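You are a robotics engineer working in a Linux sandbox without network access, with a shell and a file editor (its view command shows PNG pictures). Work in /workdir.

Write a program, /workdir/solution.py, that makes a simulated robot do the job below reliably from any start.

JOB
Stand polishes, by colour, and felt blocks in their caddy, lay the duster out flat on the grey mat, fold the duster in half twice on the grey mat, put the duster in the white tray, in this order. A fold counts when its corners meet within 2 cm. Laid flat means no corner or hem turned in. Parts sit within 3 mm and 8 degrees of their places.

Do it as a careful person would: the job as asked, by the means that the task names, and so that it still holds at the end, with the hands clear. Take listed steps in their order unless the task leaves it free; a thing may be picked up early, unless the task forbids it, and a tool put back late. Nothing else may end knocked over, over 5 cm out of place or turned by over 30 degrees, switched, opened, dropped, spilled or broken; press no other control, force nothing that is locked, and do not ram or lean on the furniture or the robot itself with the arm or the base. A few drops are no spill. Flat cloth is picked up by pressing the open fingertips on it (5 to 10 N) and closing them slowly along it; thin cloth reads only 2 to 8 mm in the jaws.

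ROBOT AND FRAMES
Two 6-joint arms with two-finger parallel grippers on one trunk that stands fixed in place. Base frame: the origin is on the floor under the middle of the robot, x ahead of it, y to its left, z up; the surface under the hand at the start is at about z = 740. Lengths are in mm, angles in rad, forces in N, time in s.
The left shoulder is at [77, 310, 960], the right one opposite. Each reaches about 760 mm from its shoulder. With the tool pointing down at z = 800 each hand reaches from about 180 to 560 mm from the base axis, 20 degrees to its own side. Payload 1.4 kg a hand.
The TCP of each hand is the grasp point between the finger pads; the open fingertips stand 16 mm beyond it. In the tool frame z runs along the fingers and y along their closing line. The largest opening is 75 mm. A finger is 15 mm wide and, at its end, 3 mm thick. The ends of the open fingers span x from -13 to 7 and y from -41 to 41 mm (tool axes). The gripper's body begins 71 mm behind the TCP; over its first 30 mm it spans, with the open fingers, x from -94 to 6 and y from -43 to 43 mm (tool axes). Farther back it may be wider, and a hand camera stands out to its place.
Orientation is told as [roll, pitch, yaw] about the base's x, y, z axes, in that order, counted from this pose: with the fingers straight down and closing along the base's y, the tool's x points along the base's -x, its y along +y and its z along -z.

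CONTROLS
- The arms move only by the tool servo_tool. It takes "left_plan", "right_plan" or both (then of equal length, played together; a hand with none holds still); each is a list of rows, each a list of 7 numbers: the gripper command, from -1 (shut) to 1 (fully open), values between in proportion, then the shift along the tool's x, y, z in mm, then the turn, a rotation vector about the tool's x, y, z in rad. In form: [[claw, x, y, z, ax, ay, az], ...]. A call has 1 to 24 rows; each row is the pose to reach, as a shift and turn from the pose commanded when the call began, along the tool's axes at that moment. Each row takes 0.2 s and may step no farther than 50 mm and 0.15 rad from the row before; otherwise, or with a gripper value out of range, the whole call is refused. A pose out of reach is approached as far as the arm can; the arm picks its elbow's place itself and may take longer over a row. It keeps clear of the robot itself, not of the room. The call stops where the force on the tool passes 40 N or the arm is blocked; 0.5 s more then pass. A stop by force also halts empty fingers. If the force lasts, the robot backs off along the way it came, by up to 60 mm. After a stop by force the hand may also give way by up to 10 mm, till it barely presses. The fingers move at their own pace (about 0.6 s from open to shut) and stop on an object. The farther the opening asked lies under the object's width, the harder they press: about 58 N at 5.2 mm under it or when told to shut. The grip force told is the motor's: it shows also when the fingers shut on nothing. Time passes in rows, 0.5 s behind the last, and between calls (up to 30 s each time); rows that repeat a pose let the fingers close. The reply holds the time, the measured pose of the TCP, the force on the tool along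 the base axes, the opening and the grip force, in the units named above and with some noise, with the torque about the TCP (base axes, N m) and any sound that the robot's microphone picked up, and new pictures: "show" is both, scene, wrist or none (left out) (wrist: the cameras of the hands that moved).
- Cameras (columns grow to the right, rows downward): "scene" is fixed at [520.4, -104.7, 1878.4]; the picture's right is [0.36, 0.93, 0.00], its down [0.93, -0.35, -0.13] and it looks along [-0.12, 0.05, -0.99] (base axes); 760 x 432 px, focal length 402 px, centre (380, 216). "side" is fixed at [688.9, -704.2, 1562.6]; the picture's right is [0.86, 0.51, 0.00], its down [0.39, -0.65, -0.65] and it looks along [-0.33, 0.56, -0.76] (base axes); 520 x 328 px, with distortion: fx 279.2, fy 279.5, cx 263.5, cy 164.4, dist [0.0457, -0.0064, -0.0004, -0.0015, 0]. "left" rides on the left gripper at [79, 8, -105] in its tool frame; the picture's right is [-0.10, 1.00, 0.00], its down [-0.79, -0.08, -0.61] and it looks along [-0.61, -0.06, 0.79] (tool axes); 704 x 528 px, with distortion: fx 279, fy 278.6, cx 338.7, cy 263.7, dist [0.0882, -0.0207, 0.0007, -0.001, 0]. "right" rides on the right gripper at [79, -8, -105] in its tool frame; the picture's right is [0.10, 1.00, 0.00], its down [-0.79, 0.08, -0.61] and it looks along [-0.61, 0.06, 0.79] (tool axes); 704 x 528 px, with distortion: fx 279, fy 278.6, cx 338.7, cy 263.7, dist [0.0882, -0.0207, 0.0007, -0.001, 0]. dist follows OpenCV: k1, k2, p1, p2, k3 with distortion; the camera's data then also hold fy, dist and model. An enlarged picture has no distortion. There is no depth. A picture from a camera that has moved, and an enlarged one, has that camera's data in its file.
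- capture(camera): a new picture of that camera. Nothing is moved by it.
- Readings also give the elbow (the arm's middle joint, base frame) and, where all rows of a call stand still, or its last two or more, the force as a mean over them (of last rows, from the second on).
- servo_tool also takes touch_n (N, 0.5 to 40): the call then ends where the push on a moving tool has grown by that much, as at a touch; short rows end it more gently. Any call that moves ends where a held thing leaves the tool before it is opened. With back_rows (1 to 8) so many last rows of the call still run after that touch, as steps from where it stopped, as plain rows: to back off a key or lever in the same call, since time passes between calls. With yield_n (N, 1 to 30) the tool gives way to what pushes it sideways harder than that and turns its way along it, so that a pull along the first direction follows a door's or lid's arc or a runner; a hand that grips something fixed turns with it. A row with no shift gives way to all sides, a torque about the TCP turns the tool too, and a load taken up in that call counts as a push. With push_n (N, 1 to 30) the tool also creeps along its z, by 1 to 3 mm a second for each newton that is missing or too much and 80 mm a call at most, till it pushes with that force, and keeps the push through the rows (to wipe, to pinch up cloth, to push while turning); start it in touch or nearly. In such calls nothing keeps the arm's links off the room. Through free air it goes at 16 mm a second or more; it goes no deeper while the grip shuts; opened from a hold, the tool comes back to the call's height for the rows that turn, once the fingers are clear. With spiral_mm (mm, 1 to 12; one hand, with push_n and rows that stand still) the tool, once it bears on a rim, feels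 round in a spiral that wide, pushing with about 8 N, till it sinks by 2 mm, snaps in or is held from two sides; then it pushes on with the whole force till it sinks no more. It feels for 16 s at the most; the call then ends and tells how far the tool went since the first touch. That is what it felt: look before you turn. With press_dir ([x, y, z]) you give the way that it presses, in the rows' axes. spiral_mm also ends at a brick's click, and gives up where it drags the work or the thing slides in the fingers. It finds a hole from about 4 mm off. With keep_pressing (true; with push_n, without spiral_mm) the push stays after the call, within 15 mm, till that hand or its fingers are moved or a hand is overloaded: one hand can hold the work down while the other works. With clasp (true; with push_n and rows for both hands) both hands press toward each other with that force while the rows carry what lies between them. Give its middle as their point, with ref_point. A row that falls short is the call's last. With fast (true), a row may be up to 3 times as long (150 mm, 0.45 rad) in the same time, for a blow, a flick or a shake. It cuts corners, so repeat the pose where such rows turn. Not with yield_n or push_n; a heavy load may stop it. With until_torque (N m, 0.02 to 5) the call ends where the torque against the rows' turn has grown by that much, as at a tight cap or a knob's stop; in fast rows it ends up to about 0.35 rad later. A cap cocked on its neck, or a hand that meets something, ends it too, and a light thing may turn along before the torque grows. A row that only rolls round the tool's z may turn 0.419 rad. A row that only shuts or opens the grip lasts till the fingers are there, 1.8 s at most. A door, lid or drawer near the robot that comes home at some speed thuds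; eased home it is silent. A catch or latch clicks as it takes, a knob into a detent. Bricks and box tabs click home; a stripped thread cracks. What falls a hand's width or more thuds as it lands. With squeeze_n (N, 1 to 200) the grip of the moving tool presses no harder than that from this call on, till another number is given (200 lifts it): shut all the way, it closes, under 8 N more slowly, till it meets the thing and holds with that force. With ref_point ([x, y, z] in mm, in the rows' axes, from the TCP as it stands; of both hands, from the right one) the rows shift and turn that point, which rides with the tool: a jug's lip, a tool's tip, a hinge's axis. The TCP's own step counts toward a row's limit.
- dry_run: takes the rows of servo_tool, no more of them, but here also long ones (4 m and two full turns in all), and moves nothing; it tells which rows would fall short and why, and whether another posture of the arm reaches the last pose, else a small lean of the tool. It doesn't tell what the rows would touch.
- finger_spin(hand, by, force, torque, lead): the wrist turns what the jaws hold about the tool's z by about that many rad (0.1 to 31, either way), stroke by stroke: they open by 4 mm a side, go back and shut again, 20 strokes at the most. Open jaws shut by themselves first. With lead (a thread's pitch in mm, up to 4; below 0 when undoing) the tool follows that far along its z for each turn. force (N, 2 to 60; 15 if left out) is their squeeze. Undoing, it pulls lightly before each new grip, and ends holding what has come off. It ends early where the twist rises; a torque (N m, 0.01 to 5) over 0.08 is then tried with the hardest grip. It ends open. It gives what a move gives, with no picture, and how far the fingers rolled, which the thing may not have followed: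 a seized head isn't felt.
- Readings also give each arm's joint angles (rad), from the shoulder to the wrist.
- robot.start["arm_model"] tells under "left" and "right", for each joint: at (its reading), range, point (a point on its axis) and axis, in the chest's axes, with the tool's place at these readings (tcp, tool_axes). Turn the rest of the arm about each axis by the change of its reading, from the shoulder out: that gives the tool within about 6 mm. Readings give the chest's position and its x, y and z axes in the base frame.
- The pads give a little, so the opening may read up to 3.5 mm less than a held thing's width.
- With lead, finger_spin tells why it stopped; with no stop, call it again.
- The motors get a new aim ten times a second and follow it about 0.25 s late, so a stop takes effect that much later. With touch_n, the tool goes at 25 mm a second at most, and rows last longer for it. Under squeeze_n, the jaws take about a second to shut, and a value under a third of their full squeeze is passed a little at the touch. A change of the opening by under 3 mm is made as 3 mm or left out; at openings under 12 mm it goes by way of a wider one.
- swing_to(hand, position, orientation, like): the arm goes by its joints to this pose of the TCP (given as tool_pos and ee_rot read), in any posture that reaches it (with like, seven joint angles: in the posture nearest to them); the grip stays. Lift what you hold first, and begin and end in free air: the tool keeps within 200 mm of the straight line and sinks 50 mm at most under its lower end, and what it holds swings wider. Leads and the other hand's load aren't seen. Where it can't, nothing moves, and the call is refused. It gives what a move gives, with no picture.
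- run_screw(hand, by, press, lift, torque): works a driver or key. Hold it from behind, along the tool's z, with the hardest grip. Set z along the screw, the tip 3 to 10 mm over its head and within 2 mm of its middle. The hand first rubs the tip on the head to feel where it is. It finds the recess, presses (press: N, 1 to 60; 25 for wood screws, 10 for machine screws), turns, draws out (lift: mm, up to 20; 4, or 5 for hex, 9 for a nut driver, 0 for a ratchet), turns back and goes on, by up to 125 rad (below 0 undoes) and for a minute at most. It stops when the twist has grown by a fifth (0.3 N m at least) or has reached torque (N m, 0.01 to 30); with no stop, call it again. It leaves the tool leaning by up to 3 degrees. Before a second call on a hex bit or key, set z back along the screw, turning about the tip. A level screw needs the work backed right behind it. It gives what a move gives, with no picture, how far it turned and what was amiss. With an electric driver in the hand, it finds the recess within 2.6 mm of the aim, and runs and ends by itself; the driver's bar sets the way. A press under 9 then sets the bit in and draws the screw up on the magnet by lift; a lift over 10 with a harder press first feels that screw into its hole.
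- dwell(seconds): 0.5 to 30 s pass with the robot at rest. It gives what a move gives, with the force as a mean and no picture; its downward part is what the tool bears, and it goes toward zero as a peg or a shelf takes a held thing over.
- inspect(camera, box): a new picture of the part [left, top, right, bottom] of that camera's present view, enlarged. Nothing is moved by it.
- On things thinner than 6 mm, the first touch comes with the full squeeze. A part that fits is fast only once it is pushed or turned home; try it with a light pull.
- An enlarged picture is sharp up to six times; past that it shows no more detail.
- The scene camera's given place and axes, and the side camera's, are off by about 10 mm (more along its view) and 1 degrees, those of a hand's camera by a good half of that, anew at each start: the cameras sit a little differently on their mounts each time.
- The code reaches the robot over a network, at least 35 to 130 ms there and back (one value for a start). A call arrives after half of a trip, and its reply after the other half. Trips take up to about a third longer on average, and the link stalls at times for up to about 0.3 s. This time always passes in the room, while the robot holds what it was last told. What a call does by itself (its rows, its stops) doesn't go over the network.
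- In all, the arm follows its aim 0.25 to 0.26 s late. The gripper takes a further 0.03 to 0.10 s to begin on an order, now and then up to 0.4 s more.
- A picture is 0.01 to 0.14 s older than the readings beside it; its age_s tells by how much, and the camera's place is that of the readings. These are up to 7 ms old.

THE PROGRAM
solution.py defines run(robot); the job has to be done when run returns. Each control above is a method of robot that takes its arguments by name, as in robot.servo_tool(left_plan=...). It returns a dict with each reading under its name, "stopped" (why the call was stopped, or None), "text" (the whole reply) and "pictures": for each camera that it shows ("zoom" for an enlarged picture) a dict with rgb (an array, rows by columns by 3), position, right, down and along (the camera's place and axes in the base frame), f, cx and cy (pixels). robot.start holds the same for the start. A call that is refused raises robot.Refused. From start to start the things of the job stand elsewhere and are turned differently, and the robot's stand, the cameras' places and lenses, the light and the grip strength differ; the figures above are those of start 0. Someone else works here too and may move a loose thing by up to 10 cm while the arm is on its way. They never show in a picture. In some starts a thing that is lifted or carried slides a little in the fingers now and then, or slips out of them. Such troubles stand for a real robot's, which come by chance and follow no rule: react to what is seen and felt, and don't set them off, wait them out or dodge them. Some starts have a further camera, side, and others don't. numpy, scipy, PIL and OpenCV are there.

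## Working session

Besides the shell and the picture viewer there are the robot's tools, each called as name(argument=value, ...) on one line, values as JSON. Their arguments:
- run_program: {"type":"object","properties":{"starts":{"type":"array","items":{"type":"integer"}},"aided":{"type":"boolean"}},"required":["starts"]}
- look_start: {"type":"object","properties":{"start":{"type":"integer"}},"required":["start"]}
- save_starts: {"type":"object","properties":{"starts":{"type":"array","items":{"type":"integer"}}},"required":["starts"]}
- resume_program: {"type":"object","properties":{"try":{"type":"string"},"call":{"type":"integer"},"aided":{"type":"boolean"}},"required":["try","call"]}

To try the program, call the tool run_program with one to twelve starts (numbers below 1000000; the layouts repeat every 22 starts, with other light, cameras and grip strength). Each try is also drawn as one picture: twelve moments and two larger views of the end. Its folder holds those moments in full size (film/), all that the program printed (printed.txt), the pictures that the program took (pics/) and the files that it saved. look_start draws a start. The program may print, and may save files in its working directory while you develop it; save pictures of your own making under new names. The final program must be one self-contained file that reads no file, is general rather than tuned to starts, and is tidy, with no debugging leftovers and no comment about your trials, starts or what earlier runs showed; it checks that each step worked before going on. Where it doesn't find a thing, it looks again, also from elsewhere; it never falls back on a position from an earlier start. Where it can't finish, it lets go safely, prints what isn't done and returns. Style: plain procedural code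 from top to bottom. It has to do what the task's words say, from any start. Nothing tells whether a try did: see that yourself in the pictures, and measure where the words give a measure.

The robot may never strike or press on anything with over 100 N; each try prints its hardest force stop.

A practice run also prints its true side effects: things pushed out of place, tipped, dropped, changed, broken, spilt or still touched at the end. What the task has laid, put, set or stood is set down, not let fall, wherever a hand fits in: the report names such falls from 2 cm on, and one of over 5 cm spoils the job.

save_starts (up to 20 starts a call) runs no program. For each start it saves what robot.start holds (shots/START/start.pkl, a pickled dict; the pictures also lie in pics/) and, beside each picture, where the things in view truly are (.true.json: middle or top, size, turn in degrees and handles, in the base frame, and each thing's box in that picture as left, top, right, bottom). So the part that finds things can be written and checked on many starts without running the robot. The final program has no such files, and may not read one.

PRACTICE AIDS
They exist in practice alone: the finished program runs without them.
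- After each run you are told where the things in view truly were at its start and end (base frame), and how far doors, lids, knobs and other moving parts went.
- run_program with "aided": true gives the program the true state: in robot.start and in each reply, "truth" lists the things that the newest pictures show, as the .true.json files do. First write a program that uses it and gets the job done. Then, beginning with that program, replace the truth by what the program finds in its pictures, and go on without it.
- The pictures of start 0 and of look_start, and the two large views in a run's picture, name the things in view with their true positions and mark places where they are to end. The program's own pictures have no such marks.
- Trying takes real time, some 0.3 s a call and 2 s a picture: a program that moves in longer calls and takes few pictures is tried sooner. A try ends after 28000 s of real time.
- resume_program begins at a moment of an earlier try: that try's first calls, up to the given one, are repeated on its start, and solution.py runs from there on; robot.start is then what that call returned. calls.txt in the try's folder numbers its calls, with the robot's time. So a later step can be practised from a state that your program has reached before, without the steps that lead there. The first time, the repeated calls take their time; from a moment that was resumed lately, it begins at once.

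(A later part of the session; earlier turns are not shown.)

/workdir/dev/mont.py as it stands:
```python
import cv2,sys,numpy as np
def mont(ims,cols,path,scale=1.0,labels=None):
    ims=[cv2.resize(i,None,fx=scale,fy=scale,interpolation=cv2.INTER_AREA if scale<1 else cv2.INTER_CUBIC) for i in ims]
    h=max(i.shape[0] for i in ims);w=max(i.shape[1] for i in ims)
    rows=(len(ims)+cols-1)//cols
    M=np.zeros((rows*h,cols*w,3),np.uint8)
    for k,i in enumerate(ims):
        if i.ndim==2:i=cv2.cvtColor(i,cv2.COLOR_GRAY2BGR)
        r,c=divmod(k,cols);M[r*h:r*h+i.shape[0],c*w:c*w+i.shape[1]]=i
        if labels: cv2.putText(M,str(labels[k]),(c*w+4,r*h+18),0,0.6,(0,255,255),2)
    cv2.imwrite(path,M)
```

View /workdir/runs/003_start3/film.png

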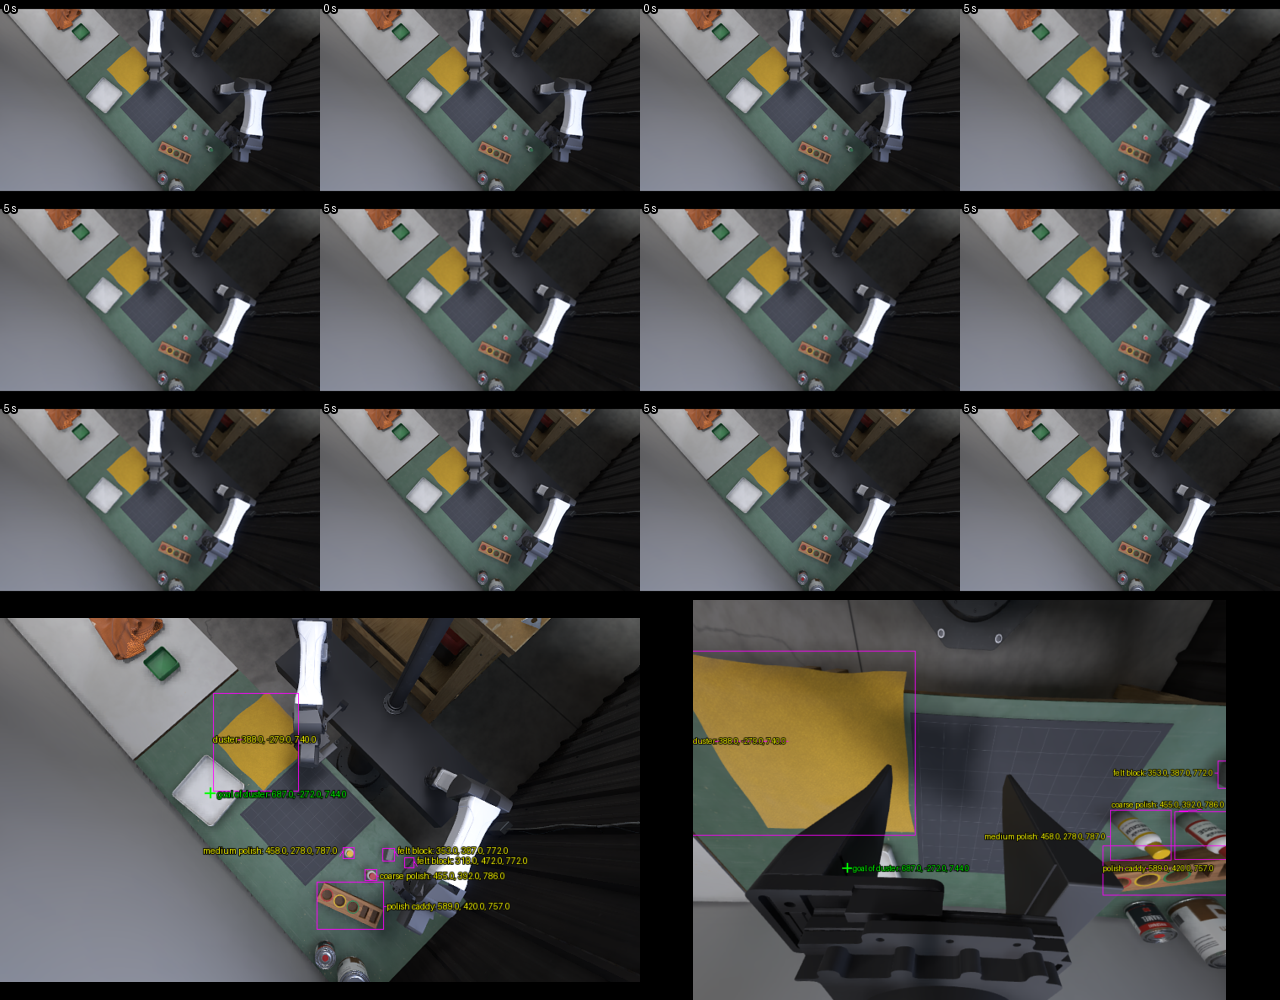

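```bash
cd /workdir/dev; python3 -c "
from mont import *
p='../runs/003_start3/pics/'
mont([cv2.imread(p+n+'.png') for n in ['001_zoom','002_zoom','003_zoom','005_left','007_zoom','008_left']],2,'../out/a.png')
"; python3 -c "
import json
for i in range(22):
    t=json.load(open(f'../shots/{i}/pics/000_scene.true.json'))['things']
    d=[x for x in t if x['name']=='duster'][0]; m=[x for x in t if x['name']=='grey mat'][0]
    print(i,m['top'],d['own_corners'],d['top_z'],[(x['name'],x['tilt']) for x in t if x.get('tilt')])
"
```

```text
0 [475.0, -30.0, 742.0] [[315.0, -250.0, 741.0], [282.0, -456.0, 741.0], [477.0, -502.0, 741.0], [502.0, -267.0, 741.0]] 781.0 []
1 [475.0, -30.0, 742.0] [[244.0, -189.0, 735.0], [239.0, -490.0, 716.0], [530.0, -512.0, 741.0], [546.0, -211.0, 745.0]] 745.0 []
2 [425.0, 120.0, 742.0] [[193.0, -43.0, 736.0], [187.0, -345.0, 730.0], [488.0, -359.0, 741.0], [496.0, -57.0, 746.0]] 746.0 []
3 [475.0, 70.0, 742.0] [[237.0, -125.0, 720.0], [238.0, -426.0, 728.0], [538.0, -427.0, 741.0], [533.0, -125.0, 742.0]] 743.0 [('medium polish', 4)]
4 [425.0, 20.0, 742.0] [[200.0, -229.0, 741.0], [187.0, -530.0, 726.0], [485.0, -554.0, 741.0], [503.0, -253.0, 742.0]] 743.0 []
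5 [425.0, 170.0, 742.0] [[203.0, -3.0, 741.0], [199.0, -304.0, 741.0], [503.0, -314.0, 741.0], [506.0, -14.0, 744.0]] 749.0 []
6 [475.0, 20.0, 742.0] [[246.0, -142.0, 737.0], [239.0, -443.0, 716.0], [530.0, -468.0, 741.0], [548.0, -166.0, 744.0]] 744.0 []
7 [475.0, 120.0, 742.0] [[263.0, -64.0, 743.0], [237.0, -363.0, 718.0], [529.0, -403.0, 741.0], [562.0, -117.0, 741.0]] 770.0 []
8 [425.0, 20.0, 742.0] [[199.0, -140.0, 740.0], [188.0, -442.0, 733.0], [490.0, -461.0, 741.0], [502.0, -159.0, 745.0]] 745.0 []
9 [425.0, 70.0, 742.0] [[188.0, -199.0, 735.0], [197.0, -501.0, 741.0], [501.0, -496.0, 741.0], [491.0, -195.0, 742.0]] 743.0 []
10 [425.0, 170.0, 742.0] [[189.0, -90.0, 735.0], [191.0, -389.0, 735.0], [493.0, -395.0, 741.0], [492.0, -95.0, 742.0]] 754.0 []
11 [475.0, -30.0, 742.0] [[238.0, -207.0, 728.0], [237.0, -509.0, 727.0], [537.0, -516.0, 741.0], [538.0, -214.0, 744.0]] 744.0 []
12 [475.0, 70.0, 742.0] [[261.0, -125.0, 741.0], [238.0, -426.0, 735.0], [540.0, -456.0, 741.0], [563.0, -155.0, 742.0]] 743.0 []
13 [475.0, 120.0, 742.0] [[242.0, -52.0, 737.0], [244.0, -354.0, 738.0], [547.0, -358.0, 741.0], [545.0, -56.0, 746.0]] 746.0 []
14 [425.0, 20.0, 742.0] [[195.0, -225.0, 741.0], [207.0, -527.0, 741.0], [511.0, -521.0, 741.0], [499.0, -219.0, 742.0]] 743.0 []
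15 [425.0, 20.0, 742.0] [[195.0, -187.0, 740.0], [196.0, -489.0, 740.0], [500.0, -494.0, 741.0], [499.0, -192.0, 742.0]] 743.0 []
16 [425.0, 20.0, 742.0] [[185.0, -161.0, 726.0], [198.0, -463.0, 741.0], [502.0, -451.0, 741.0], [484.0, -150.0, 746.0]] 746.0 []
17 [475.0, 170.0, 742.0] [[241.0, -16.0, 735.0], [237.0, -318.0, 727.0], [537.0, -331.0, 741.0], [543.0, -30.0, 742.0]] 743.0 []
18 [475.0, 20.0, 742.0] [[240.0, -191.0, 733.0], [240.0, -492.0, 715.0], [530.0, -511.0, 741.0], [542.0, -209.0, 742.0]] 744.0 []
19 [475.0, 70.0, 742.0] [[240.0, -99.0, 734.0], [238.0, -402.0, 732.0], [540.0, -410.0, 741.0], [542.0, -108.0, 746.0]] 746.0 [('felt block', 3)]
20 [475.0, 70.0, 742.0] [[315.0, -150.0, 741.0], [282.0, -356.0, 741.0], [477.0, -402.0, 741.0], [502.0, -167.0, 741.0]] 781.0 []
21 [475.0, 70.0, 742.0] [[238.0, -152.0, 730.0], [238.0, -452.0, 721.0], [534.0, -463.0, 741.0], [536.0, -165.0, 753.0]] 757.0 []
```

View /workdir/out/a.png

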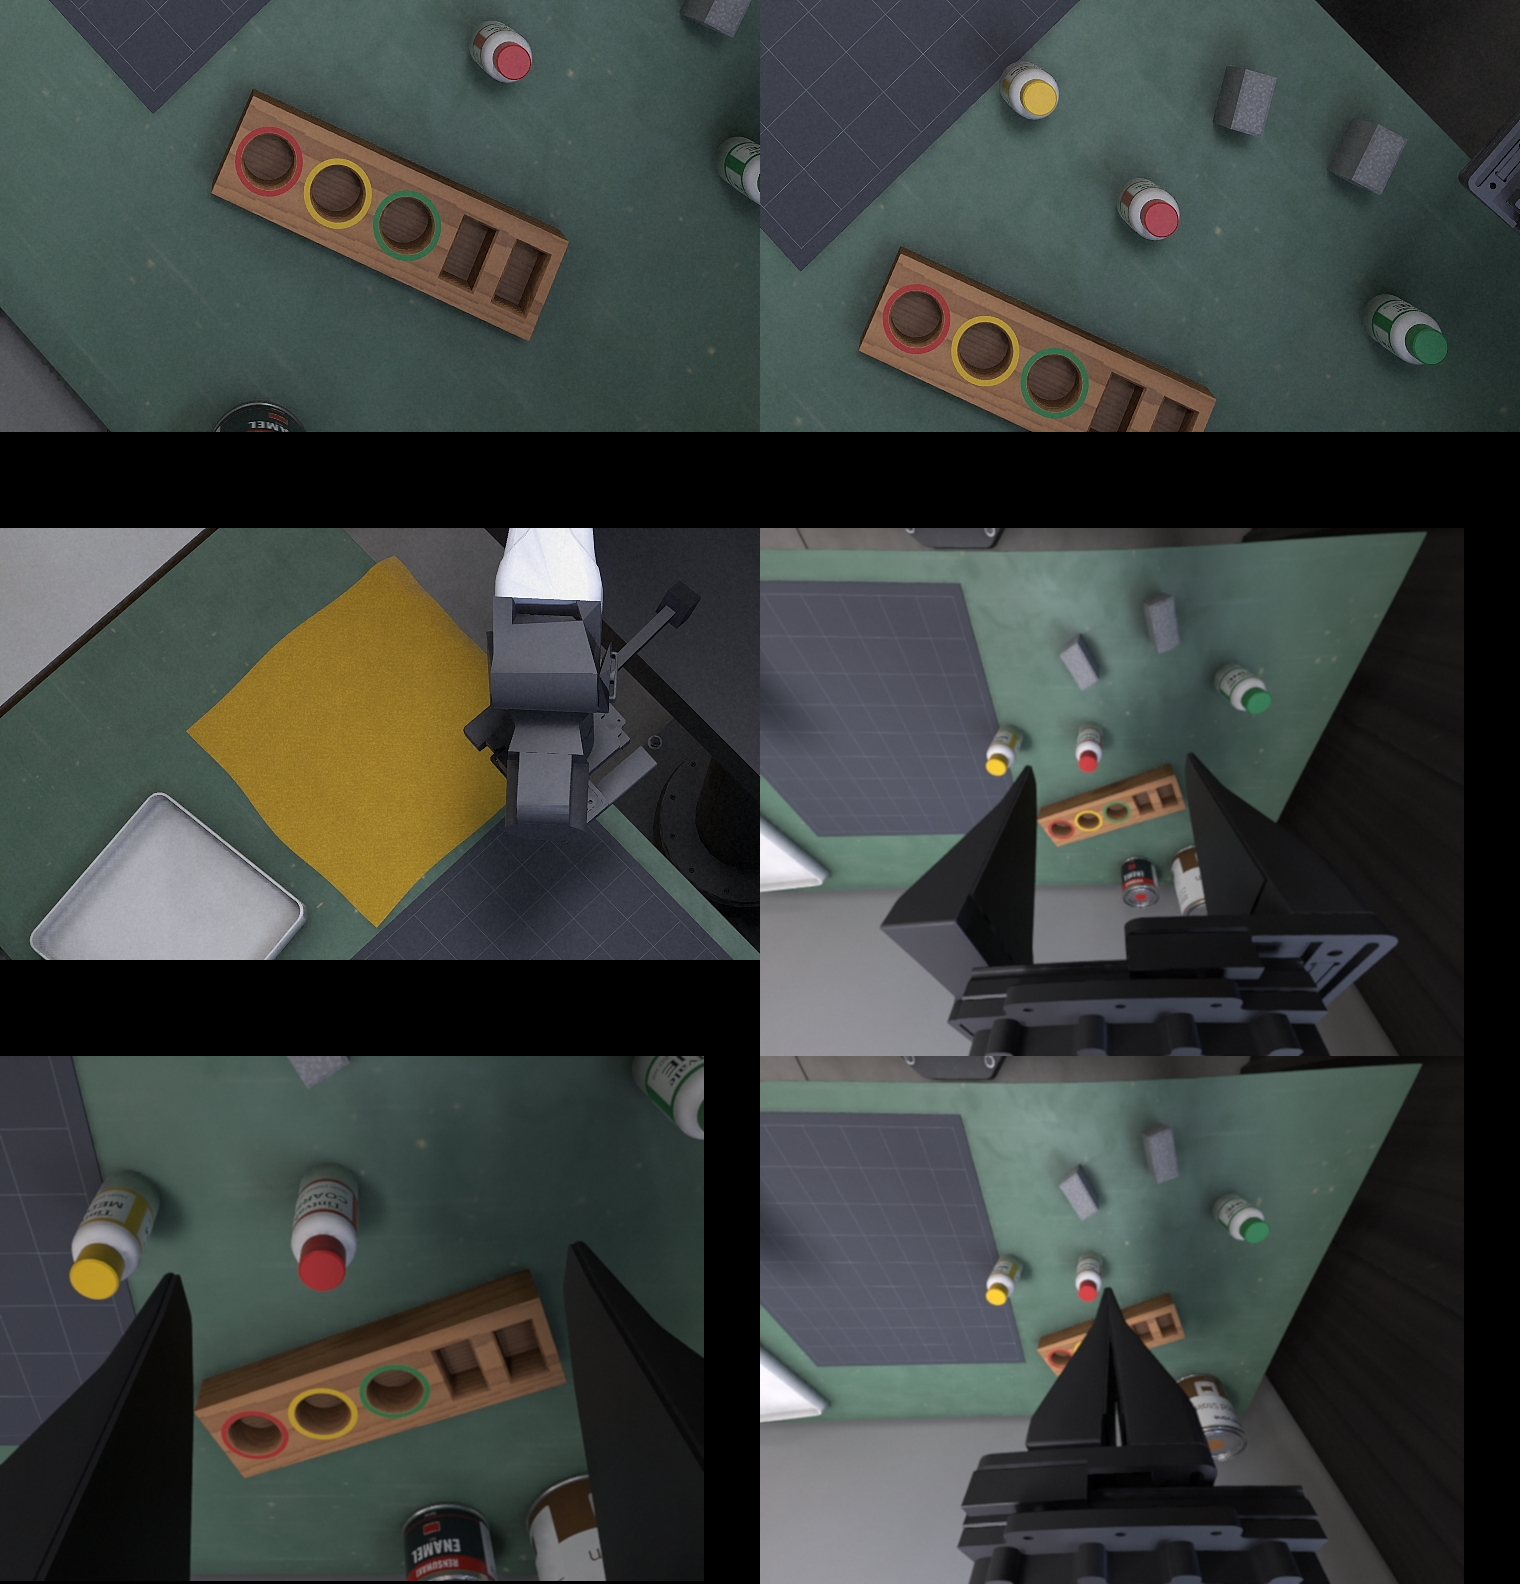

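```bash
cd /workdir/dev; cat > kin.py <<'E'
import numpy as np, cv2
from scipy.spatial.transform import Rotation as Rot
DOWN=np.diag([-1.,1,-1])
def rotv(v): return cv2.Rodrigues(np.asarray(v,float))[0]
def logr(R): return Rot.from_matrix(R).as_rotvec()
def pose(R,p):
    T=np.eye(4);T[:3,:3]=R;T[:3,3]=p;return T
def read_pose(r,h):
    return pose(Rot.from_euler('xyz',r[h+'_ee_rot']).as_matrix()@DOWN,r[h+'_tool_pos'])
def aim(p,yaw=0,tilt=0,roll=0):
    return pose(rotv([0,0,yaw])@rotv([0,-tilt,0])@rotv([roll,0,0])@DOWN,p)
J=[0,1,3,4,5,6]
class Model:
    def __init__(s,start,h):
        m=start['arm_model'][h]
        s.at=np.array(m['at'])[J];s.rng=np.array(m['range'])[J]
        s.pt=np.array(m['point'])[J]+[0,0,960];s.ax=np.array(m['axis'])[J];s.ax/=np.linalg.norm(s.ax,axis=1)[:,None]
        u,_,v=np.linalg.svd(np.array(m['tool_axes']).T)
        s.T0=pose(u@v,np.array(m['tcp'])+[0,0,960])
    def fk(s,q,full=False):
        T=np.eye(4);P=[];A=[]
        for p,a,d in zip(s.pt,s.ax,q-s.at):
            P.append(T[:3,:3]@p+T[:3,3]);A.append(T[:3,:3]@a)
            R=rotv(a*d);T=T@pose(R,p-R@p)
        T=T@s.T0
        return (T,np.array(P),np.array(A)) if full else T
    def ik(s,T,q=None):
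        q=s.at.copy() if q is None else q.copy()
        for _ in range(40):
            F,P,A=s.fk(q,True)
            e=np.r_[T[:3,3]-F[:3,3],200*logr(T[:3,:3]@F[:3,:3].T)]
            if np.abs(e).max()<.05: return q,True
            Jm=np.vstack([np.cross(A,F[:3,3]-P).T,200*A.T])
            d=np.linalg.solve(Jm.T@Jm+25*np.eye(6),Jm.T@e)
            q=np.clip(q+d*min(1,.4/np.abs(d).max()),s.rng[:,0],s.rng[:,1])
        return q,False
def joints(r,h): return np.array(r[h+'_joint angles'])[J]
def cam_pose(c):
    u,_,v=np.linalg.svd(np.array([c['right'],c['down'],c['along']]).T)
    return pose(u@v,c['position'])
def project(c,C,P):
    q=(np.asarray(P,float)-C[:3,3])@C[:3,:3]
    x=q[...,0]/q[...,2];y=q[...,1]/q[...,2]
    if c.get('dist') is not None:
        k1,k2,p1,p2,k3=c['dist'];r=x*x+y*y;g=1+r*(k1+r*(k2+r*k3))
        x,y=x*g+2*p1*x*y+p2*(r+2*x*x),y*g+p1*(r+2*y*y)+2*p2*x*y
    return np.stack([c['cx']+c['f']*x,c['cy']+c.get('fy',c['f'])*y],-1)
def topview(c,C,x0,x1,y0,y1,z,res=1.):
    X,Y=np.meshgrid(np.arange(x0,x1,res),np.arange(y0,y1,res),indexing='ij')
    u=project(c,C,np.stack([X,Y,X*0+z],-1)).astype(np.float32)
    return cv2.remap(c['rgb'],u[...,0],u[...,1],cv2.INTER_LINEAR)
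E
python3 -c "
from kin import *
import pickle
s=pickle.load(open('../shots/3/start.pkl','rb'))
log=pickle.load(open('../runs/003_start3/log.pkl','rb'))
for h in ['left','right']:
  m=Model(s,h)
  for r in [s,log[3]]:
    T=m.fk(joints(r,h));M=read_pose(r,h);print(h,T[:3,3]-M[:3,3],logr(T[:3,:3]@M[:3,:3].T))
    if h in r['pictures']: print((np.linalg.inv(M)@cam_pose(r['pictures'][h])).round(3))
m=Model(s,'left')
for tilt in [0,10,20,30,40,50]:
  o=[]
  for z in [756,800,850,900,950,1000]:
    ok=[x for x in range(100,900,5) if m.ik(aim([x,300,z],0,np.radians(tilt)))[1]]
    o.append((z,min(ok)-60,max(ok)-60))
  print(tilt,o)
for i in range(0,40,4):
  s=pickle.load(open(f'../shots/{i}/start.pkl','rb'))
  for h in ['left','right']:
    c=s['pictures'][h];print(i,h,(np.linalg.inv(read_pose(s,h))@cam_pose(c))[:3,3].round(1),c['f'],c['cx'],c['cy'],c['rgb'].shape,c['dist'], s['pictures']['scene']['rgb'].shape)
"
cat > ../solution.py <<'E'
import sys; sys.path.insert(0,'/workdir/dev')
from kin import *
import pickle
def run(robot):
    s=robot.start; st={'r':s}
    M={h:Model(s,h) for h in ['left','right']}
    cmd={h:read_pose(s,h) for h in M}
    log=[]
    def go(tg,g=1,show=None):
        n=1;D={}
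        for h,T in tg.items():
            d=np.linalg.inv(cmd[h])@T;D[h]=np.r_[d[:3,3],logr(d[:3,:3])]
            n=max(n,int(np.ceil(max(np.linalg.norm(D[h][:3])/40,np.linalg.norm(D[h][3:])/.13))))
        kw={h+'_plan':[[g,*(D[h]*min(1,i/n)).tolist()] for i in range(1,n+2)] for h in tg}
        if show: kw['show']=show
        r=robot.servo_tool(**kw)
        for h in tg: cmd[h]=tg[h]
        r['cmd']=dict(tg); st['r']=r
        if 'out of reach' in r['text'] or r['stopped']: print(r['text'])
        return r
    T={t['name']:t for t in s['truth']}; mx,my,_=T['grey mat']['top']
    rng=np.random.default_rng(1)
    go({'left':aim([300,480,960]),'right':aim([250,-480,960])})
    c=s['pictures']['scene'];u=project(c,cam_pose(c),[mx,my,742])
    log.append(robot.inspect(camera='scene',box=[int(u[0]-120),int(u[1]-110),int(u[0]+120),int(u[1]+110)]))
    for h,sg in [('left',1),('right',-1)]:
        k=0
        go({h:aim([330,sg*300,950])})
        go({h:aim([330,my+(0 if sg>0 else -100),950])})
        while k<30:
            p=np.array([mx+rng.uniform(-170,150),my+(rng.uniform(-130,60) if sg>0 else rng.uniform(-280,60)),rng.uniform(820,950)])
            az=np.arctan2(p[1]-sg*300,p[0]-60)
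            Tt=aim(p,az+rng.uniform(-.9,.9),rng.uniform(-.1,.5),rng.uniform(-.1,.1))
            q,ok=M[h].ik(Tt)
            if not ok or q[2]<.5 or abs(q[3])>1.45: continue
            r=go({h:Tt},show='wrist');log.append(r);k+=1
            print(h,(read_pose(r,h)[:3,3]-p).round(1),np.degrees(logr(read_pose(r,h)[:3,:3]@Tt[:3,:3].T)).round(1),r[h+'_force'])
        go({h:aim([330,my+(0 if sg>0 else -100),950])})
        go({h:aim([300,sg*400,960])})
    pickle.dump((s,log),open('log.pkl','wb'))
E
```

```text
left [-0.32024409 -0.32603035  0.00608437] [0.00021575 0.00063944 0.00217225]
[[-9.70000e-02 -7.86000e-01 -6.10000e-01  7.87350e+01]
 [ 9.95000e-01 -7.70000e-02 -5.90000e-02  7.19900e+00]
 [-1.00000e-03 -6.13000e-01  7.90000e-01 -1.04623e+02]
 [ 0.00000e+00  0.00000e+00  0.00000e+00  1.00000e+00]]
left [0.10043198 0.37280247 0.08653904] [ 1.79574124e-03 -1.72233129e-03  6.05560445e-05]
[[-9.80000e-02 -7.86000e-01 -6.11000e-01  7.88870e+01]
 [ 9.95000e-01 -7.70000e-02 -6.00000e-02  7.57600e+00]
 [ 0.00000e+00 -6.14000e-01  7.89000e-01 -1.04423e+02]
 [ 0.00000e+00  0.00000e+00  0.00000e+00  1.00000e+00]]
right [0.13493813 0.43586592 0.12503693] [ 0.00163315 -0.00129906  0.00093229]
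[[ 9.70000e-02 -7.86000e-01 -6.11000e-01  7.84050e+01]
 [ 9.95000e-01  7.60000e-02  6.00000e-02 -8.06300e+00]
 [-0.00000e+00 -6.13000e-01  7.90000e-01 -1.04093e+02]
 [ 0.00000e+00  0.00000e+00  0.00000e+00  1.00000e+00]]
right [0.22959227 0.31810125 0.12503693] [ 1.63119463e-03 -1.30151248e-03 -6.77083974e-05]
0 [(756, 55, 490), (800, 40, 485), (850, 40, 470), (900, 40, 450), (950, 40, 415), (1000, 95, 350)]
10 [(756, 95, 530), (800, 40, 525), (850, 40, 515), (900, 40, 500), (950, 40, 475), (1000, 70, 435)]
20 [(756, 140, 575), (800, 90, 570), (850, 40, 560), (900, 40, 540), (950, 40, 520), (1000, 60, 490)]
30 [(756, 185, 615), (800, 150, 610), (850, 65, 600), (900, 40, 585), (950, 40, 565), (1000, 50, 540)]
40 [(756, 230, 655), (800, 210, 650), (850, 115, 645), (900, 85, 630), (950, 40, 615), (1000, 55, 590)]
50 [(756, 260, 690), (800, 260, 690), (850, 210, 685), (900, 135, 675), (950, 105, 660), (1000, 70, 635)]
0 left [  79.3    7.8 -104.7] 279.0 338.7 263.7 (528, 704, 3) [ 0.0882 -0.0207  0.0007 -0.001   0.    ] (432, 760, 3)
0 right [  78.8   -7.7 -104.5] 279.0 338.7 263.7 (528, 704, 3) [ 0.0882 -0.0207  0.0007 -0.001   0.    ] (432, 760, 3)
4 left [  79.5    7.9 -104.6] 279.0 338.7 263.7 (528, 704, 3) [ 0.0882 -0.0207  0.0007 -0.001   0.    ] (432, 760, 3)
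4 right [  79.8   -7.8 -104.2] 279.0 338.7 263.7 (528, 704, 3) [ 0.0882 -0.0207  0.0007 -0.001   0.    ] (432, 760, 3)
8 left [  79.6    8.3 -105. ] 279.0 338.7 263.7 (528, 704, 3) [ 0.0882 -0.0207  0.0007 -0.001   0.    ] (432, 760, 3)
8 right [  78.4   -7.4 -102.5] 279.0 338.7 263.7 (528, 704, 3) [ 0.0882 -0.0207  0.0007 -0.001   0.    ] (432, 760, 3)
12 left [  79.1    7.2 -104.7] 279.0 338.7 263.7 (528, 704, 3) [ 0.0882 -0.0207  0.0007 -0.001   0.    ] (432, 760, 3)
12 right [  78.9   -8.3 -104.2] 279.0 338.7 263.7 (528, 704, 3) [ 0.0882 -0.0207  0.0007 -0.001   0.    ] (432, 760, 3)
16 left [  79.5    8.  -104.6] 279.0 338.7 263.7 (528, 704, 3) [ 0.0882 -0.0207  0.0007 -0.001   0.    ] (432, 760, 3)
16 right [  79.6   -7.7 -104.2] 279.0 338.7 263.7 (528, 704, 3) [ 0.0882 -0.0207  0.0007 -0.001   0.    ] (432, 760, 3)
20 left [  79.5    8.  -104.8] 279.0 338.7 263.7 (528, 704, 3) [ 0.0882 -0.0207  0.0007 -0.001   0.    ] (432, 760, 3)
20 right [  79.6   -7.5 -104.3] 279.0 338.7 263.7 (528, 704, 3) [ 0.0882 -0.0207  0.0007 -0.001   0.    ] (432, 760, 3)
24 left [  78.9    7.8 -104.6] 279.0 338.7 263.7 (528, 704, 3) [ 0.0882 -0.0207  0.0007 -0.001   0.    ] (432, 760, 3)
24 right [  78.6   -7.6 -104.2] 279.0 338.7 263.7 (528, 704, 3) [ 0.0882 -0.0207  0.0007 -0.001   0.    ] (432, 760, 3)
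28 left [  79.3    7.3 -104.8] 279.0 338.7 263.7 (528, 704, 3) [ 0.0882 -0.0207  0.0007 -0.001   0.    ] (432, 760, 3)
28 right [  79.3   -8.4 -104.5] 279.0 338.7 263.7 (528, 704, 3) [ 0.0882 -0.0207  0.0007 -0.001   0.    ] (432, 760, 3)
32 left [  79.3    7.4 -104.8] 279.0 338.7 263.7 (528, 704, 3) [ 0.0882 -0.0207  0.0007 -0.001   0.    ] (432, 760, 3)
32 right [  79.2   -8.2 -104.3] 279.0 338.7 263.7 (528, 704, 3) [ 0.0882 -0.0207  0.0007 -0.001   0.    ] (432, 760, 3)
36 left [  79.1    7.9 -104.8] 279.0 338.7 263.7 (528, 704, 3) [ 0.0882 -0.0207  0.0007 -0.001   0.    ] (432, 760, 3)
36 right [  79.2   -8.  -104.2] 279.0 338.7 263.7 (528, 704, 3) [ 0.0882 -0.0207  0.0007 -0.001   0.    ] (432, 760, 3)
```

run_program(starts=[4,11,15], aided=true)

```text
start 4: the program ran to its end; ended at 145 s after 70 calls; force stops 0; side effects: none; picture: runs/004_start4/film.png
truly, at the start (base frame, mm): polish caddy middle [496.0, 389.0, 757.0], turned -81.0 degrees; coarse polish middle [300.0, 326.0, 786.0], turned 17.0 degrees; medium polish middle [386.0, 318.0, 786.0], turned -26.0 degrees; fine polish middle [346.0, 387.0, 786.0], turned 40.0 degrees; felt block middle [290.0, 466.0, 772.0], turned -96.0 degrees; felt block middle [268.0, 257.0, 772.0], turned 26.0 degrees; duster middle [347.0, -395.0, 741.0], its own corners [[200.0, -229.0, 741.0], [187.0, -530.0, 726.0], [485.0, -554.0, 741.0], [503.0, -253.0, 742.0]], 100% lying open; grey mat top [425.0, 20.0, 742.0], turned -90.0 degrees; white tray top [621.0, -333.0, 744.0], turned -93.0 degrees
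truly, at the end (base frame, mm): polish caddy middle [496.0, 389.0, 757.0], turned -81.0 degrees; coarse polish middle [300.0, 326.0, 786.0], turned 17.0 degrees; medium polish middle [386.0, 318.0, 786.0], turned -26.0 degrees; fine polish middle [346.0, 387.0, 786.0], turned 40.0 degrees; felt block middle [290.0, 466.0, 772.0], turned -96.0 degrees; felt block middle [268.0, 257.0, 772.0], turned 26.0 degrees; duster middle [347.0, -395.0, 741.0], its own corners [[200.0, -229.0, 741.0], [187.0, -530.0, 726.0], [485.0, -554.0, 741.0], [503.0, -253.0, 742.0]], 100% lying open; grey mat top [425.0, 20.0, 742.0], turned -90.0 degrees; white tray top [621.0, -333.0, 744.0], turned -93.0 degrees; tray middle [621.0, -333.0, 752.0], turned -93.0 degrees
.2] [1.3, -0.5, 0.6]
left [-4.3  2.2  0.9] [ 0.   0.2 -0.3] [-1.2, 0.9, 0.4]
left [-1.8 -0.7  0.4] [-0.4  0.3 -0.3] [-3.8, 3.8, -0.8]
left [-3.2  4.3 -2.5] [0.6 0.1 0.2] [-3.3, 4.7, -2.1]
left [-3.4 -2.8 -0.9] [-0.1  0.3 -0.3] [0.8, -1.0, 0.6]
left [0.8 2.2 0.9] [ 0.2 -0.5  0.2] [-4.6, 8.6, -1.7]
left [-1.1  1.8 -3.7] [ 0.7  0.  -0.2] [-0.5, 0.9, -1.0]
left [-2.1 -1.1  3.6] [-0.2  0.3  0.1] [-1.8, 3.0, -0.4]
left [-4.9 -1.5 -3.9] [ 0.1  0.5 -0.4] [-7.1, 3.6, -2.5]
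left [ 2.6  0.1 -0.6] [-0.3 -0.7  0.2] [1.4, -1.3, 1.1]
left [-0.2 -2.  -0.8] [-0.1 -0.2 -0.4] [-1.7, 2.4, -0.3]
left [-1.7 -1.7 -1.9] [-0.4 -0.2 -0. ] [5.2, -4.7, 1.1]
left [-1.2 -0.9 -4.4] [ 0.2  0.6 -0. ] [1.7, -1.7, 1.5]
left [-2.3 -0.9 -4.3] [0.  0.4 0.2] [0.8, -1.8, 0.1]
left [-0.6 -2.3  3.2] [-0.4  0.  -0.3] [-2.8, 0.9, 0.2]
right [-0.4 -1.1 -0.2] [-0.4  0.2 -0.3] [0.7, 0.8, 0.0]
right [ 0.7 -0.2  1.2] [-0.3 -0.4  0. ] [-2.1, -0.2, -1.1]
right [1.9 0.4 0. ] [ 0.1 -0.1  0.3] [0.8, -0.7, 0.9]
right [-0.3 -0.1  1. ] [-0.1 -0.3  0.1] [-4.5, -0.8, -0.8]
right [-0.3 -1.5  0.4] [-0.  -0.2 -0.3] [2.6, 1.5, 0.2]
right [-2.1  4.2  1.1] [-0.2  0.4  0.2] [1.2, 0.9, 0.3]
right [ 1.  -0.   1.2] [ 0.  -0.3 -0.4] [-1.4, -2.9, -0.8]
right [-1.7  2.7 -2.3] [-0.1  0.7  0.6] [0.7, 1.8, -0.4]
right [2.9 0.8 2.9] [-0.4 -0.2 -0.1] [-3.1, 1.0, -1.2]
right [3.1 0.2 3.2] [ 0.5 -0.   0.2] [1.5, 0.6, 0.3]
right [1.5 1.1 1.4] [-0.  -0.5  0.4] [1.8, 0.4, -0.3]
right [-0.2  2.4  1.5] [ 0.4  0.2 -0.5] [0.5, 0.9, 0.3]
right [1.9 2.8 3.1] [-0.2 -0.6  0.2] [5.1, 4.2, 0.2]
right [-1.5  2.1  3. ] [ 0.3 -0.3  0.6] [-0.9, -1.2, 0.2]
right [ 0.5 -0.1 -0.1] [-0.  -0.4  0.5] [3.0, 2.4, 0.6]
right [-0.3  1.3 -1. ] [0.2 0.3 0.2] [1.8, 1.6, 0.8]
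right [ 0.8  0.6 -0.8] [-0.  -0.  -0.2] [0.0, 0.3, 0.4]
right [-2.1  1.5  1.8] [ 0.3 -0.1  0.2] [-8.3, -4.6, -1.1]
right [-0.4  0.1 -2.3] [ 0.1  0.4 -0.1] [2.5, 1.4, 0.7]
right [ 1.2  0.1 -1.4] [-0.4 -0.2 -0.6] [-1.1, -1.1, -0.2]
right [-2.1  1.1 -1.3] [-0.1  0.3  0.3] [-0.5, -0.6, 0.2]
right [-2.3 -0.4  4.2] [-0.1 -0.4 -0.2] [-2.3, -1.1, -0.8]
right [0.7 2.2 2.5] [ 0.8 -0.1  0.3] [-0.8, -1.7, 0.0]
right [0.4 2.9 1.8] [ 0.3 -0.2  0.6] [-4.9, -5.0, -0.6]
right [ 1.8 -2.1 -3.4] [-0.4  0.2 -0.6] [1.5, 1.6, -0.3]
right [-0.1  1.7  1.9] [ 0.3 -0.1  0.3] [-9.3, -6.0, -2.9]
right [ 0.4  0.1 -2.2] [-0.2 -0.1 -0.1] [4.2, 1.2, 0.1]
right [-0.3 -1.1 -1.3] [-0.2 -0.1 -0.3] [-0.6, -1.1, -0.1]
right [-1.   1.  -0.3] [0.3 0.1 0.3] [-0.5, -0.4, 0.1]
right [-0.7  1.7  0.4] [ 0.2 -0.3  0.5] [-0.8, -0.2, -0.2]

start 11: the program ran to its end; ended at 147 s after 70 calls; force stops 0; side effects: none; picture: runs/004_start11/film.png
truly, at the start (base frame, mm): polish caddy middle [552.0, 415.0, 757.0], turned 69.0 degrees; coarse polish middle [384.0, 261.0, 786.0], turned 53.0 degrees; medium polish middle [501.0, 232.0, 786.0], turned 94.0 degrees; fine polish middle [396.0, 328.0, 786.0], turned -80.0 degrees; felt block middle [312.0, 366.0, 772.0], turned 100.0 degrees; felt block middle [329.0, 229.0, 772.0], turned 177.0 degrees; duster middle [390.0, -365.0, 740.0], its own corners [[238.0, -207.0, 728.0], [237.0, -509.0, 727.0], [537.0, -516.0, 741.0], [538.0, -214.0, 744.0]], 100% lying open; grey mat top [475.0, -30.0, 742.0], turned -90.0 degrees; white tray top [663.0, -352.0, 744.0], turned -90.0 degrees
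truly, at the end (base frame, mm): polish caddy middle [552.0, 415.0, 757.0], turned 69.0 degrees; coarse polish middle [384.0, 261.0, 786.0], turned 53.0 degrees; medium polish middle [501.0, 232.0, 786.0], turned 94.0 degrees; fine polish middle [396.0, 328.0, 786.0], turned -80.0 degrees; felt block middle [312.0, 366.0, 772.0], turned 100.0 degrees; felt block middle [329.0, 229.0, 772.0], turned 177.0 degrees; duster middle [390.0, -365.0, 740.0], its own corners [[238.0, -207.0, 728.0], [237.0, -509.0, 727.0], [537.0, -516.0, 741.0], [538.0, -214.0, 744.0]], 100% lying open; grey mat top [475.0, -30.0, 742.0], turned -90.0 degrees; white tray top [663.0, -352.0, 744.0], turned -90.0 degrees; tray middle [663.0, -352.0, 752.0], turned -90.0 degrees
2.8, 2.7, -0.7]
left [2.1 1.7 3.8] [-0.  -0.2  0.6] [-1.5, 1.5, 0.4]
left [-1.8 -1.3 -0.6] [ 0.1  0.2 -0.6] [-0.3, 0.7, -0.8]
left [3.2 0.5 3.3] [-0.2 -0.5  0.7] [4.1, -4.3, -1.3]
left [1.6 0.5 2.1] [-0.7  0.1  0.1] [-7.3, 8.0, -2.2]
left [ 0.6  1.2 -2.5] [ 0.5  0.5 -0.2] [-1.0, 3.2, -2.7]
left [0.2 0.9 1.3] [-0.  -0.3  0.2] [-1.5, 2.1, -0.4]
left [3.2 0.5 3.2] [-0.3 -0.7  0.3] [2.2, -4.4, 0.6]
left [-0.3 -2.7 -2.1] [-0.3  0.2 -0.6] [1.1, -0.9, -0.3]
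left [ 1.  -1.3  2.5] [-0.3 -0.4  0. ] [-1.0, 1.4, -0.1]
left [-1.1  1.5 -3.4] [ 0.2  0.6 -0.1] [-2.6, 2.5, -1.2]
left [1.3 2.  2.3] [-0.2 -0.2 -0.3] [-1.3, 1.7, -1.1]
left [ 2.7 -0.1  1. ] [-0.6 -0.7  0.4] [-1.4, 1.7, 0.2]
left [-1.9  0.7 -3.5] [ 0.5  0.1 -0. ] [5.6, -7.9, 0.2]
left [-0.7 -1.1  1.4] [-0.1 -0.1 -0.2] [-1.6, 2.2, 0.1]
right [0.8 2.2 2.2] [ 0.2 -0.2  0.5] [-5.3, -0.8, -0.6]
right [ 1.9 -0.8 -3.2] [-0.3 -0.1 -0.4] [-1.9, -1.9, 0.1]
right [-1.1 -0.3 -0.5] [-0.5  0.3  0.4] [1.0, -0.2, 1.6]
right [1.  0.6 2.8] [ 0.2 -0.3 -0.3] [3.6, -0.7, 1.2]
right [-1.6 -0.5  1.1] [0.1 0.4 0.1] [-0.8, 0.3, -0.7]
right [ 1.8  2.1 -1.3] [ 0.1 -0.3  0.1] [1.2, -0.7, 0.4]
right [-0.4  0.1 -0.8] [-0.3  0.3  0.5] [0.6, 0.2, 0.7]
right [-0.3  1.5  0.2] [ 0.5 -0.4 -0.1] [-3.1, -2.1, -0.6]
right [-1.1  1.5  2.6] [-0.3 -0.3  0.3] [-6.1, -0.9, -1.0]
right [ 2.2 -0.5 -2.8] [-0.2  0.  -0.6] [1.6, 2.2, 1.1]
right [-0.9  0.9 -1.8] [-0.5  0.2 -0. ] [1.3, 0.9, -1.0]
right [0.8 2.7 1.6] [ 0.5 -0.6  0.3] [-1.9, -0.7, -0.8]
right [ 0.5 -2.6  0.1] [-0.2  0.  -0.3] [-1.3, -1.2, 0.1]
right [-1.2  1.8  2. ] [ 0.5 -0.1  0.3] [-3.8, -1.7, -1.9]
right [ 1.5 -0.2 -3.8] [-0.5  0.   0.2] [-1.0, 0.6, -1.4]
right [ 0.5 -2.3 -2.2] [-0.6  0.2 -0.4] [-1.3, -0.7, -1.0]
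right [ 0.9 -0.5  1.6] [-0.3 -0.5 -0.1] [-2.3, -0.5, -0.4]
right [0.5 0.1 0.7] [ 0.6 -0.1 -0.1] [-6.0, -4.2, -1.8]
right [ 0.5 -0.1 -2. ] [-0.6  0.4 -0.1] [0.9, 0.4, -0.4]
right [ 2.3 -1.7  0.9] [-0.1 -0.4 -0.2] [-2.4, -1.0, -0.7]
right [-1.6  1.9 -1.2] [0.  0.5 0.1] [5.8, 2.2, 1.0]
right [-0.9 -0.1  2. ] [0.  0.2 0.1] [-0.3, -1.3, 0.9]
right [ 0.7 -2.4  1.2] [ 0.  -0.5 -0.3] [-2.4, -2.1, -1.2]
right [ 2.1  0.7 -2.9] [-0.1 -0.1 -0.1] [1.4, -0.1, 0.7]
right [ 1.9 -0.2  1.6] [ 0.6 -0.4  0.2] [-2.4, -2.0, -0.3]
right [-0.2 -0.7 -2.7] [-0.1  0.3 -0.3] [1.0, 2.1, 0.4]
right [0.1 1.7 2.5] [ 0.3 -0.7  0. ] [-3.9, -1.8, -1.1]
right [ 1.9 -2.2  5.9] [-0.3 -1.2 -0.1] [4.9, 0.2, 0.9]
right [0.  1.2 1.5] [ 0.2 -0.1  0.1] [-4.9, -5.4, 0.7]
right [ 1.7 -0.9 -3.9] [-0.3 -0.1 -0.2] [-0.6, 0.4, -1.0]

start 15: the program ran to its end; ended at 141 s after 70 calls; force stops 0; side effects: none; picture: runs/004_start15/film.png
truly, at the start (base frame, mm): polish caddy middle [541.0, 361.0, 757.0], turned 87.0 degrees; coarse polish middle [432.0, 414.0, 786.0], turned -63.0 degrees; medium polish middle [353.0, 265.0, 786.0], turned 44.0 degrees; fine polish middle [367.0, 396.0, 786.0], turned 45.0 degrees; felt block middle [357.0, 524.0, 772.0], turned 155.0 degrees; felt block middle [280.0, 295.0, 772.0], turned 79.0 degrees; duster middle [352.0, -344.0, 741.0], its own corners [[195.0, -187.0, 740.0], [196.0, -489.0, 740.0], [500.0, -494.0, 741.0], [499.0, -192.0, 742.0]], 100% lying open; grey mat top [425.0, 20.0, 742.0], turned -90.0 degrees; white tray top [654.0, -319.0, 744.0], turned -93.0 degrees
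truly, at the end (base frame, mm): polish caddy middle [541.0, 361.0, 757.0], turned 87.0 degrees; coarse polish middle [432.0, 414.0, 786.0], turned -63.0 degrees; medium polish middle [353.0, 265.0, 786.0], turned 44.0 degrees; fine polish middle [367.0, 396.0, 786.0], turned 45.0 degrees; felt block middle [357.0, 524.0, 772.0], turned 155.0 degrees; felt block middle [280.0, 295.0, 772.0], turned 79.0 degrees; duster middle [352.0, -344.0, 741.0], its own corners [[195.0, -187.0, 740.0], [196.0, -489.0, 740.0], [500.0, -494.0, 741.0], [499.0, -192.0, 742.0]], 100% lying open; grey mat top [425.0, 20.0, 742.0], turned -90.0 degrees; white tray top [654.0, -319.0, 744.0], turned -93.0 degrees; tray middle [654.0, -319.0, 752.0], turned -93.0 degrees
9] [ 0.7  0.3 -0. ] [1.5, -0.8, 0.3]
left [-0.8  1.6  0.7] [-0.1  0.1 -0.1] [-1.3, 2.3, 0.4]
left [-0.4 -2.5  1.1] [-0.6 -0.1  0. ] [-1.1, 0.3, -0.1]
left [-0.   2.4 -5.7] [1.  0.2 0.3] [0.0, -0.5, -0.4]
left [ 0.2 -1.9 -1.4] [-0.   0.2 -0.3] [0.1, -1.2, 1.0]
left [ 1.1 -0.8  1.2] [-0.6 -0.2  0.3] [-1.0, 1.2, 0.3]
left [-0.2  1.3 -3.7] [ 0.6 -0.1 -0.3] [1.4, -2.2, 0.1]
left [-0.1  0.3 -0. ] [-0.3  0.1  0.3] [0.2, -0.3, 0.3]
left [-2.3 -1.  -5.6] [ 0.3  0.8 -0.4] [-6.0, 3.3, -2.0]
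left [ 2.2 -2.4  3.5] [-0.5 -0.7  0.3] [0.8, -0.2, 0.3]
left [-3.6 -1.   0.2] [-0.2 -0.  -0.5] [-5.8, 7.6, -2.5]
left [-1.  -0.7  1. ] [-0.4 -0.5  0.4] [-1.2, 0.8, 0.3]
left [-0.4  1.8 -2.5] [ 0.1  0.6 -0.2] [1.2, -1.7, -0.3]
left [-1.3  1.8 -3.5] [0.4 0.6 0.2] [1.1, -2.1, -1.0]
left [-0.7 -0.7  0.6] [-0.3 -0.1  0.1] [-0.2, 0.4, 1.2]
right [ 1.  -1.4 -1.2] [-0.3  0.3 -0.4] [1.1, 0.1, 0.4]
right [-0.  -0.3  0.8] [-0.3 -0.3 -0.5] [-1.0, -0.5, -1.1]
right [ 1.  -0.   0.3] [0.2 0.3 0.3] [2.1, 1.5, 0.1]
right [-0.4  0.4  0.4] [-0.1 -0.4  0.1] [-2.4, 0.0, -0.7]
right [ 0.  -0.8  0.3] [-0.1 -0.1 -0.3] [0.1, 0.0, 0.7]
right [ 0.1  0.6 -0.7] [-0.3  0.4 -0.3] [1.7, 1.7, 0.1]
right [ 0.9 -0.6  0.9] [ 0.1 -0.2 -0.3] [-3.5, -6.0, -1.0]
right [-0.4  1.1 -1.4] [-0.2  0.2  0.4] [0.7, -0.1, -0.1]
right [0.1 0.6 1.6] [-0.2 -0.3 -0.1] [-5.7, 0.2, -1.6]
right [0.1 1.1 0.6] [0.2 0.4 0.2] [-0.2, -0.9, 0.7]
right [ 0.2  0.5 -0.1] [-0.1 -0.4  0.4] [-0.4, 0.4, 0.3]
right [0.3 0.5 1.7] [ 0.1 -0.1 -0.2] [-0.3, 0.0, 0.9]
right [0.7 0.6 1.6] [ 0.1 -0.4 -0.2] [-1.9, -1.0, -0.5]
right [0.2 2.  4.2] [ 0.3 -0.4  0.4] [0.1, 0.6, -0.1]
right [0.4 0.1 1.3] [-0.1 -0.3  0.5] [-2.5, 0.4, -0.5]
right [ 0.7 -0.  -2.1] [-0.1  0.6  0. ] [1.3, -0.1, 0.5]
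right [ 0.4 -0.2 -0.8] [-0.3  0.2 -0.4] [-0.4, 2.3, 0.7]
right [0.1 3.1 1.7] [ 0.5 -0.3  0.2] [-4.4, -1.8, -0.7]
right [-1.  -0.4 -1. ] [0.1 0.4 0. ] [2.0, 1.1, 0.6]
right [ 0.7 -2.8  1.1] [-0.  -0.1 -0.4] [-0.9, -1.4, 0.8]
right [-1.4 -0.5 -0.8] [-0.3  0.5  0.3] [0.6, 0.8, 0.0]
right [0.9 1.  2.6] [ 0.  -0.3  0.1] [-6.7, -2.6, -1.1]
right [-0.3  1.4  1.3] [0.5 0.  0.1] [-0.2, -1.8, 0.1]
right [0.7 1.9 3.1] [ 0.3 -0.2  0.4] [4.2, 5.0, 0.0]
right [ 2.8 -0.4 -3.6] [-0.4  0.  -0.5] [1.5, 1.8, -1.5]
right [-0.3  1.2  2.1] [ 0.6 -0.6  0.5] [-2.4, -1.3, -0.1]
right [ 0.4  0.2 -1.1] [-0.2  0.4 -0.1] [0.2, 1.4, 1.5]
right [ 0.8 -1.7 -0.2] [-0.2  0.1 -0.5] [-1.3, -0.8, 0.1]
right [0.  0.2 1. ] [-0.   0.   0.3] [1.8, 2.1, -0.6]
right [0.1 1.9 0.6] [ 0.4 -0.1  0.6] [-2.4, -0.8, -1.9]
```

```bash
cd /workdir/dev; python3 -c "
from kin import *
from mont import *
import pickle
s,log=pickle.load(open('../runs/004_start4/log.pkl','rb'))
c=log[0]['pictures']['zoom']
t=topview(c,cam_pose(c),205,645,-200,240,742,.5)
ims=[r['pictures']['left' if 'left' in r['pictures'] else 'right']['rgb'][...,::-1] for r in log[1::10]]
mont(ims,3,'../out/b.png',.6)
cv2.imwrite('../out/a.png',t[...,::-1])
"
```

```text
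(no output)
```

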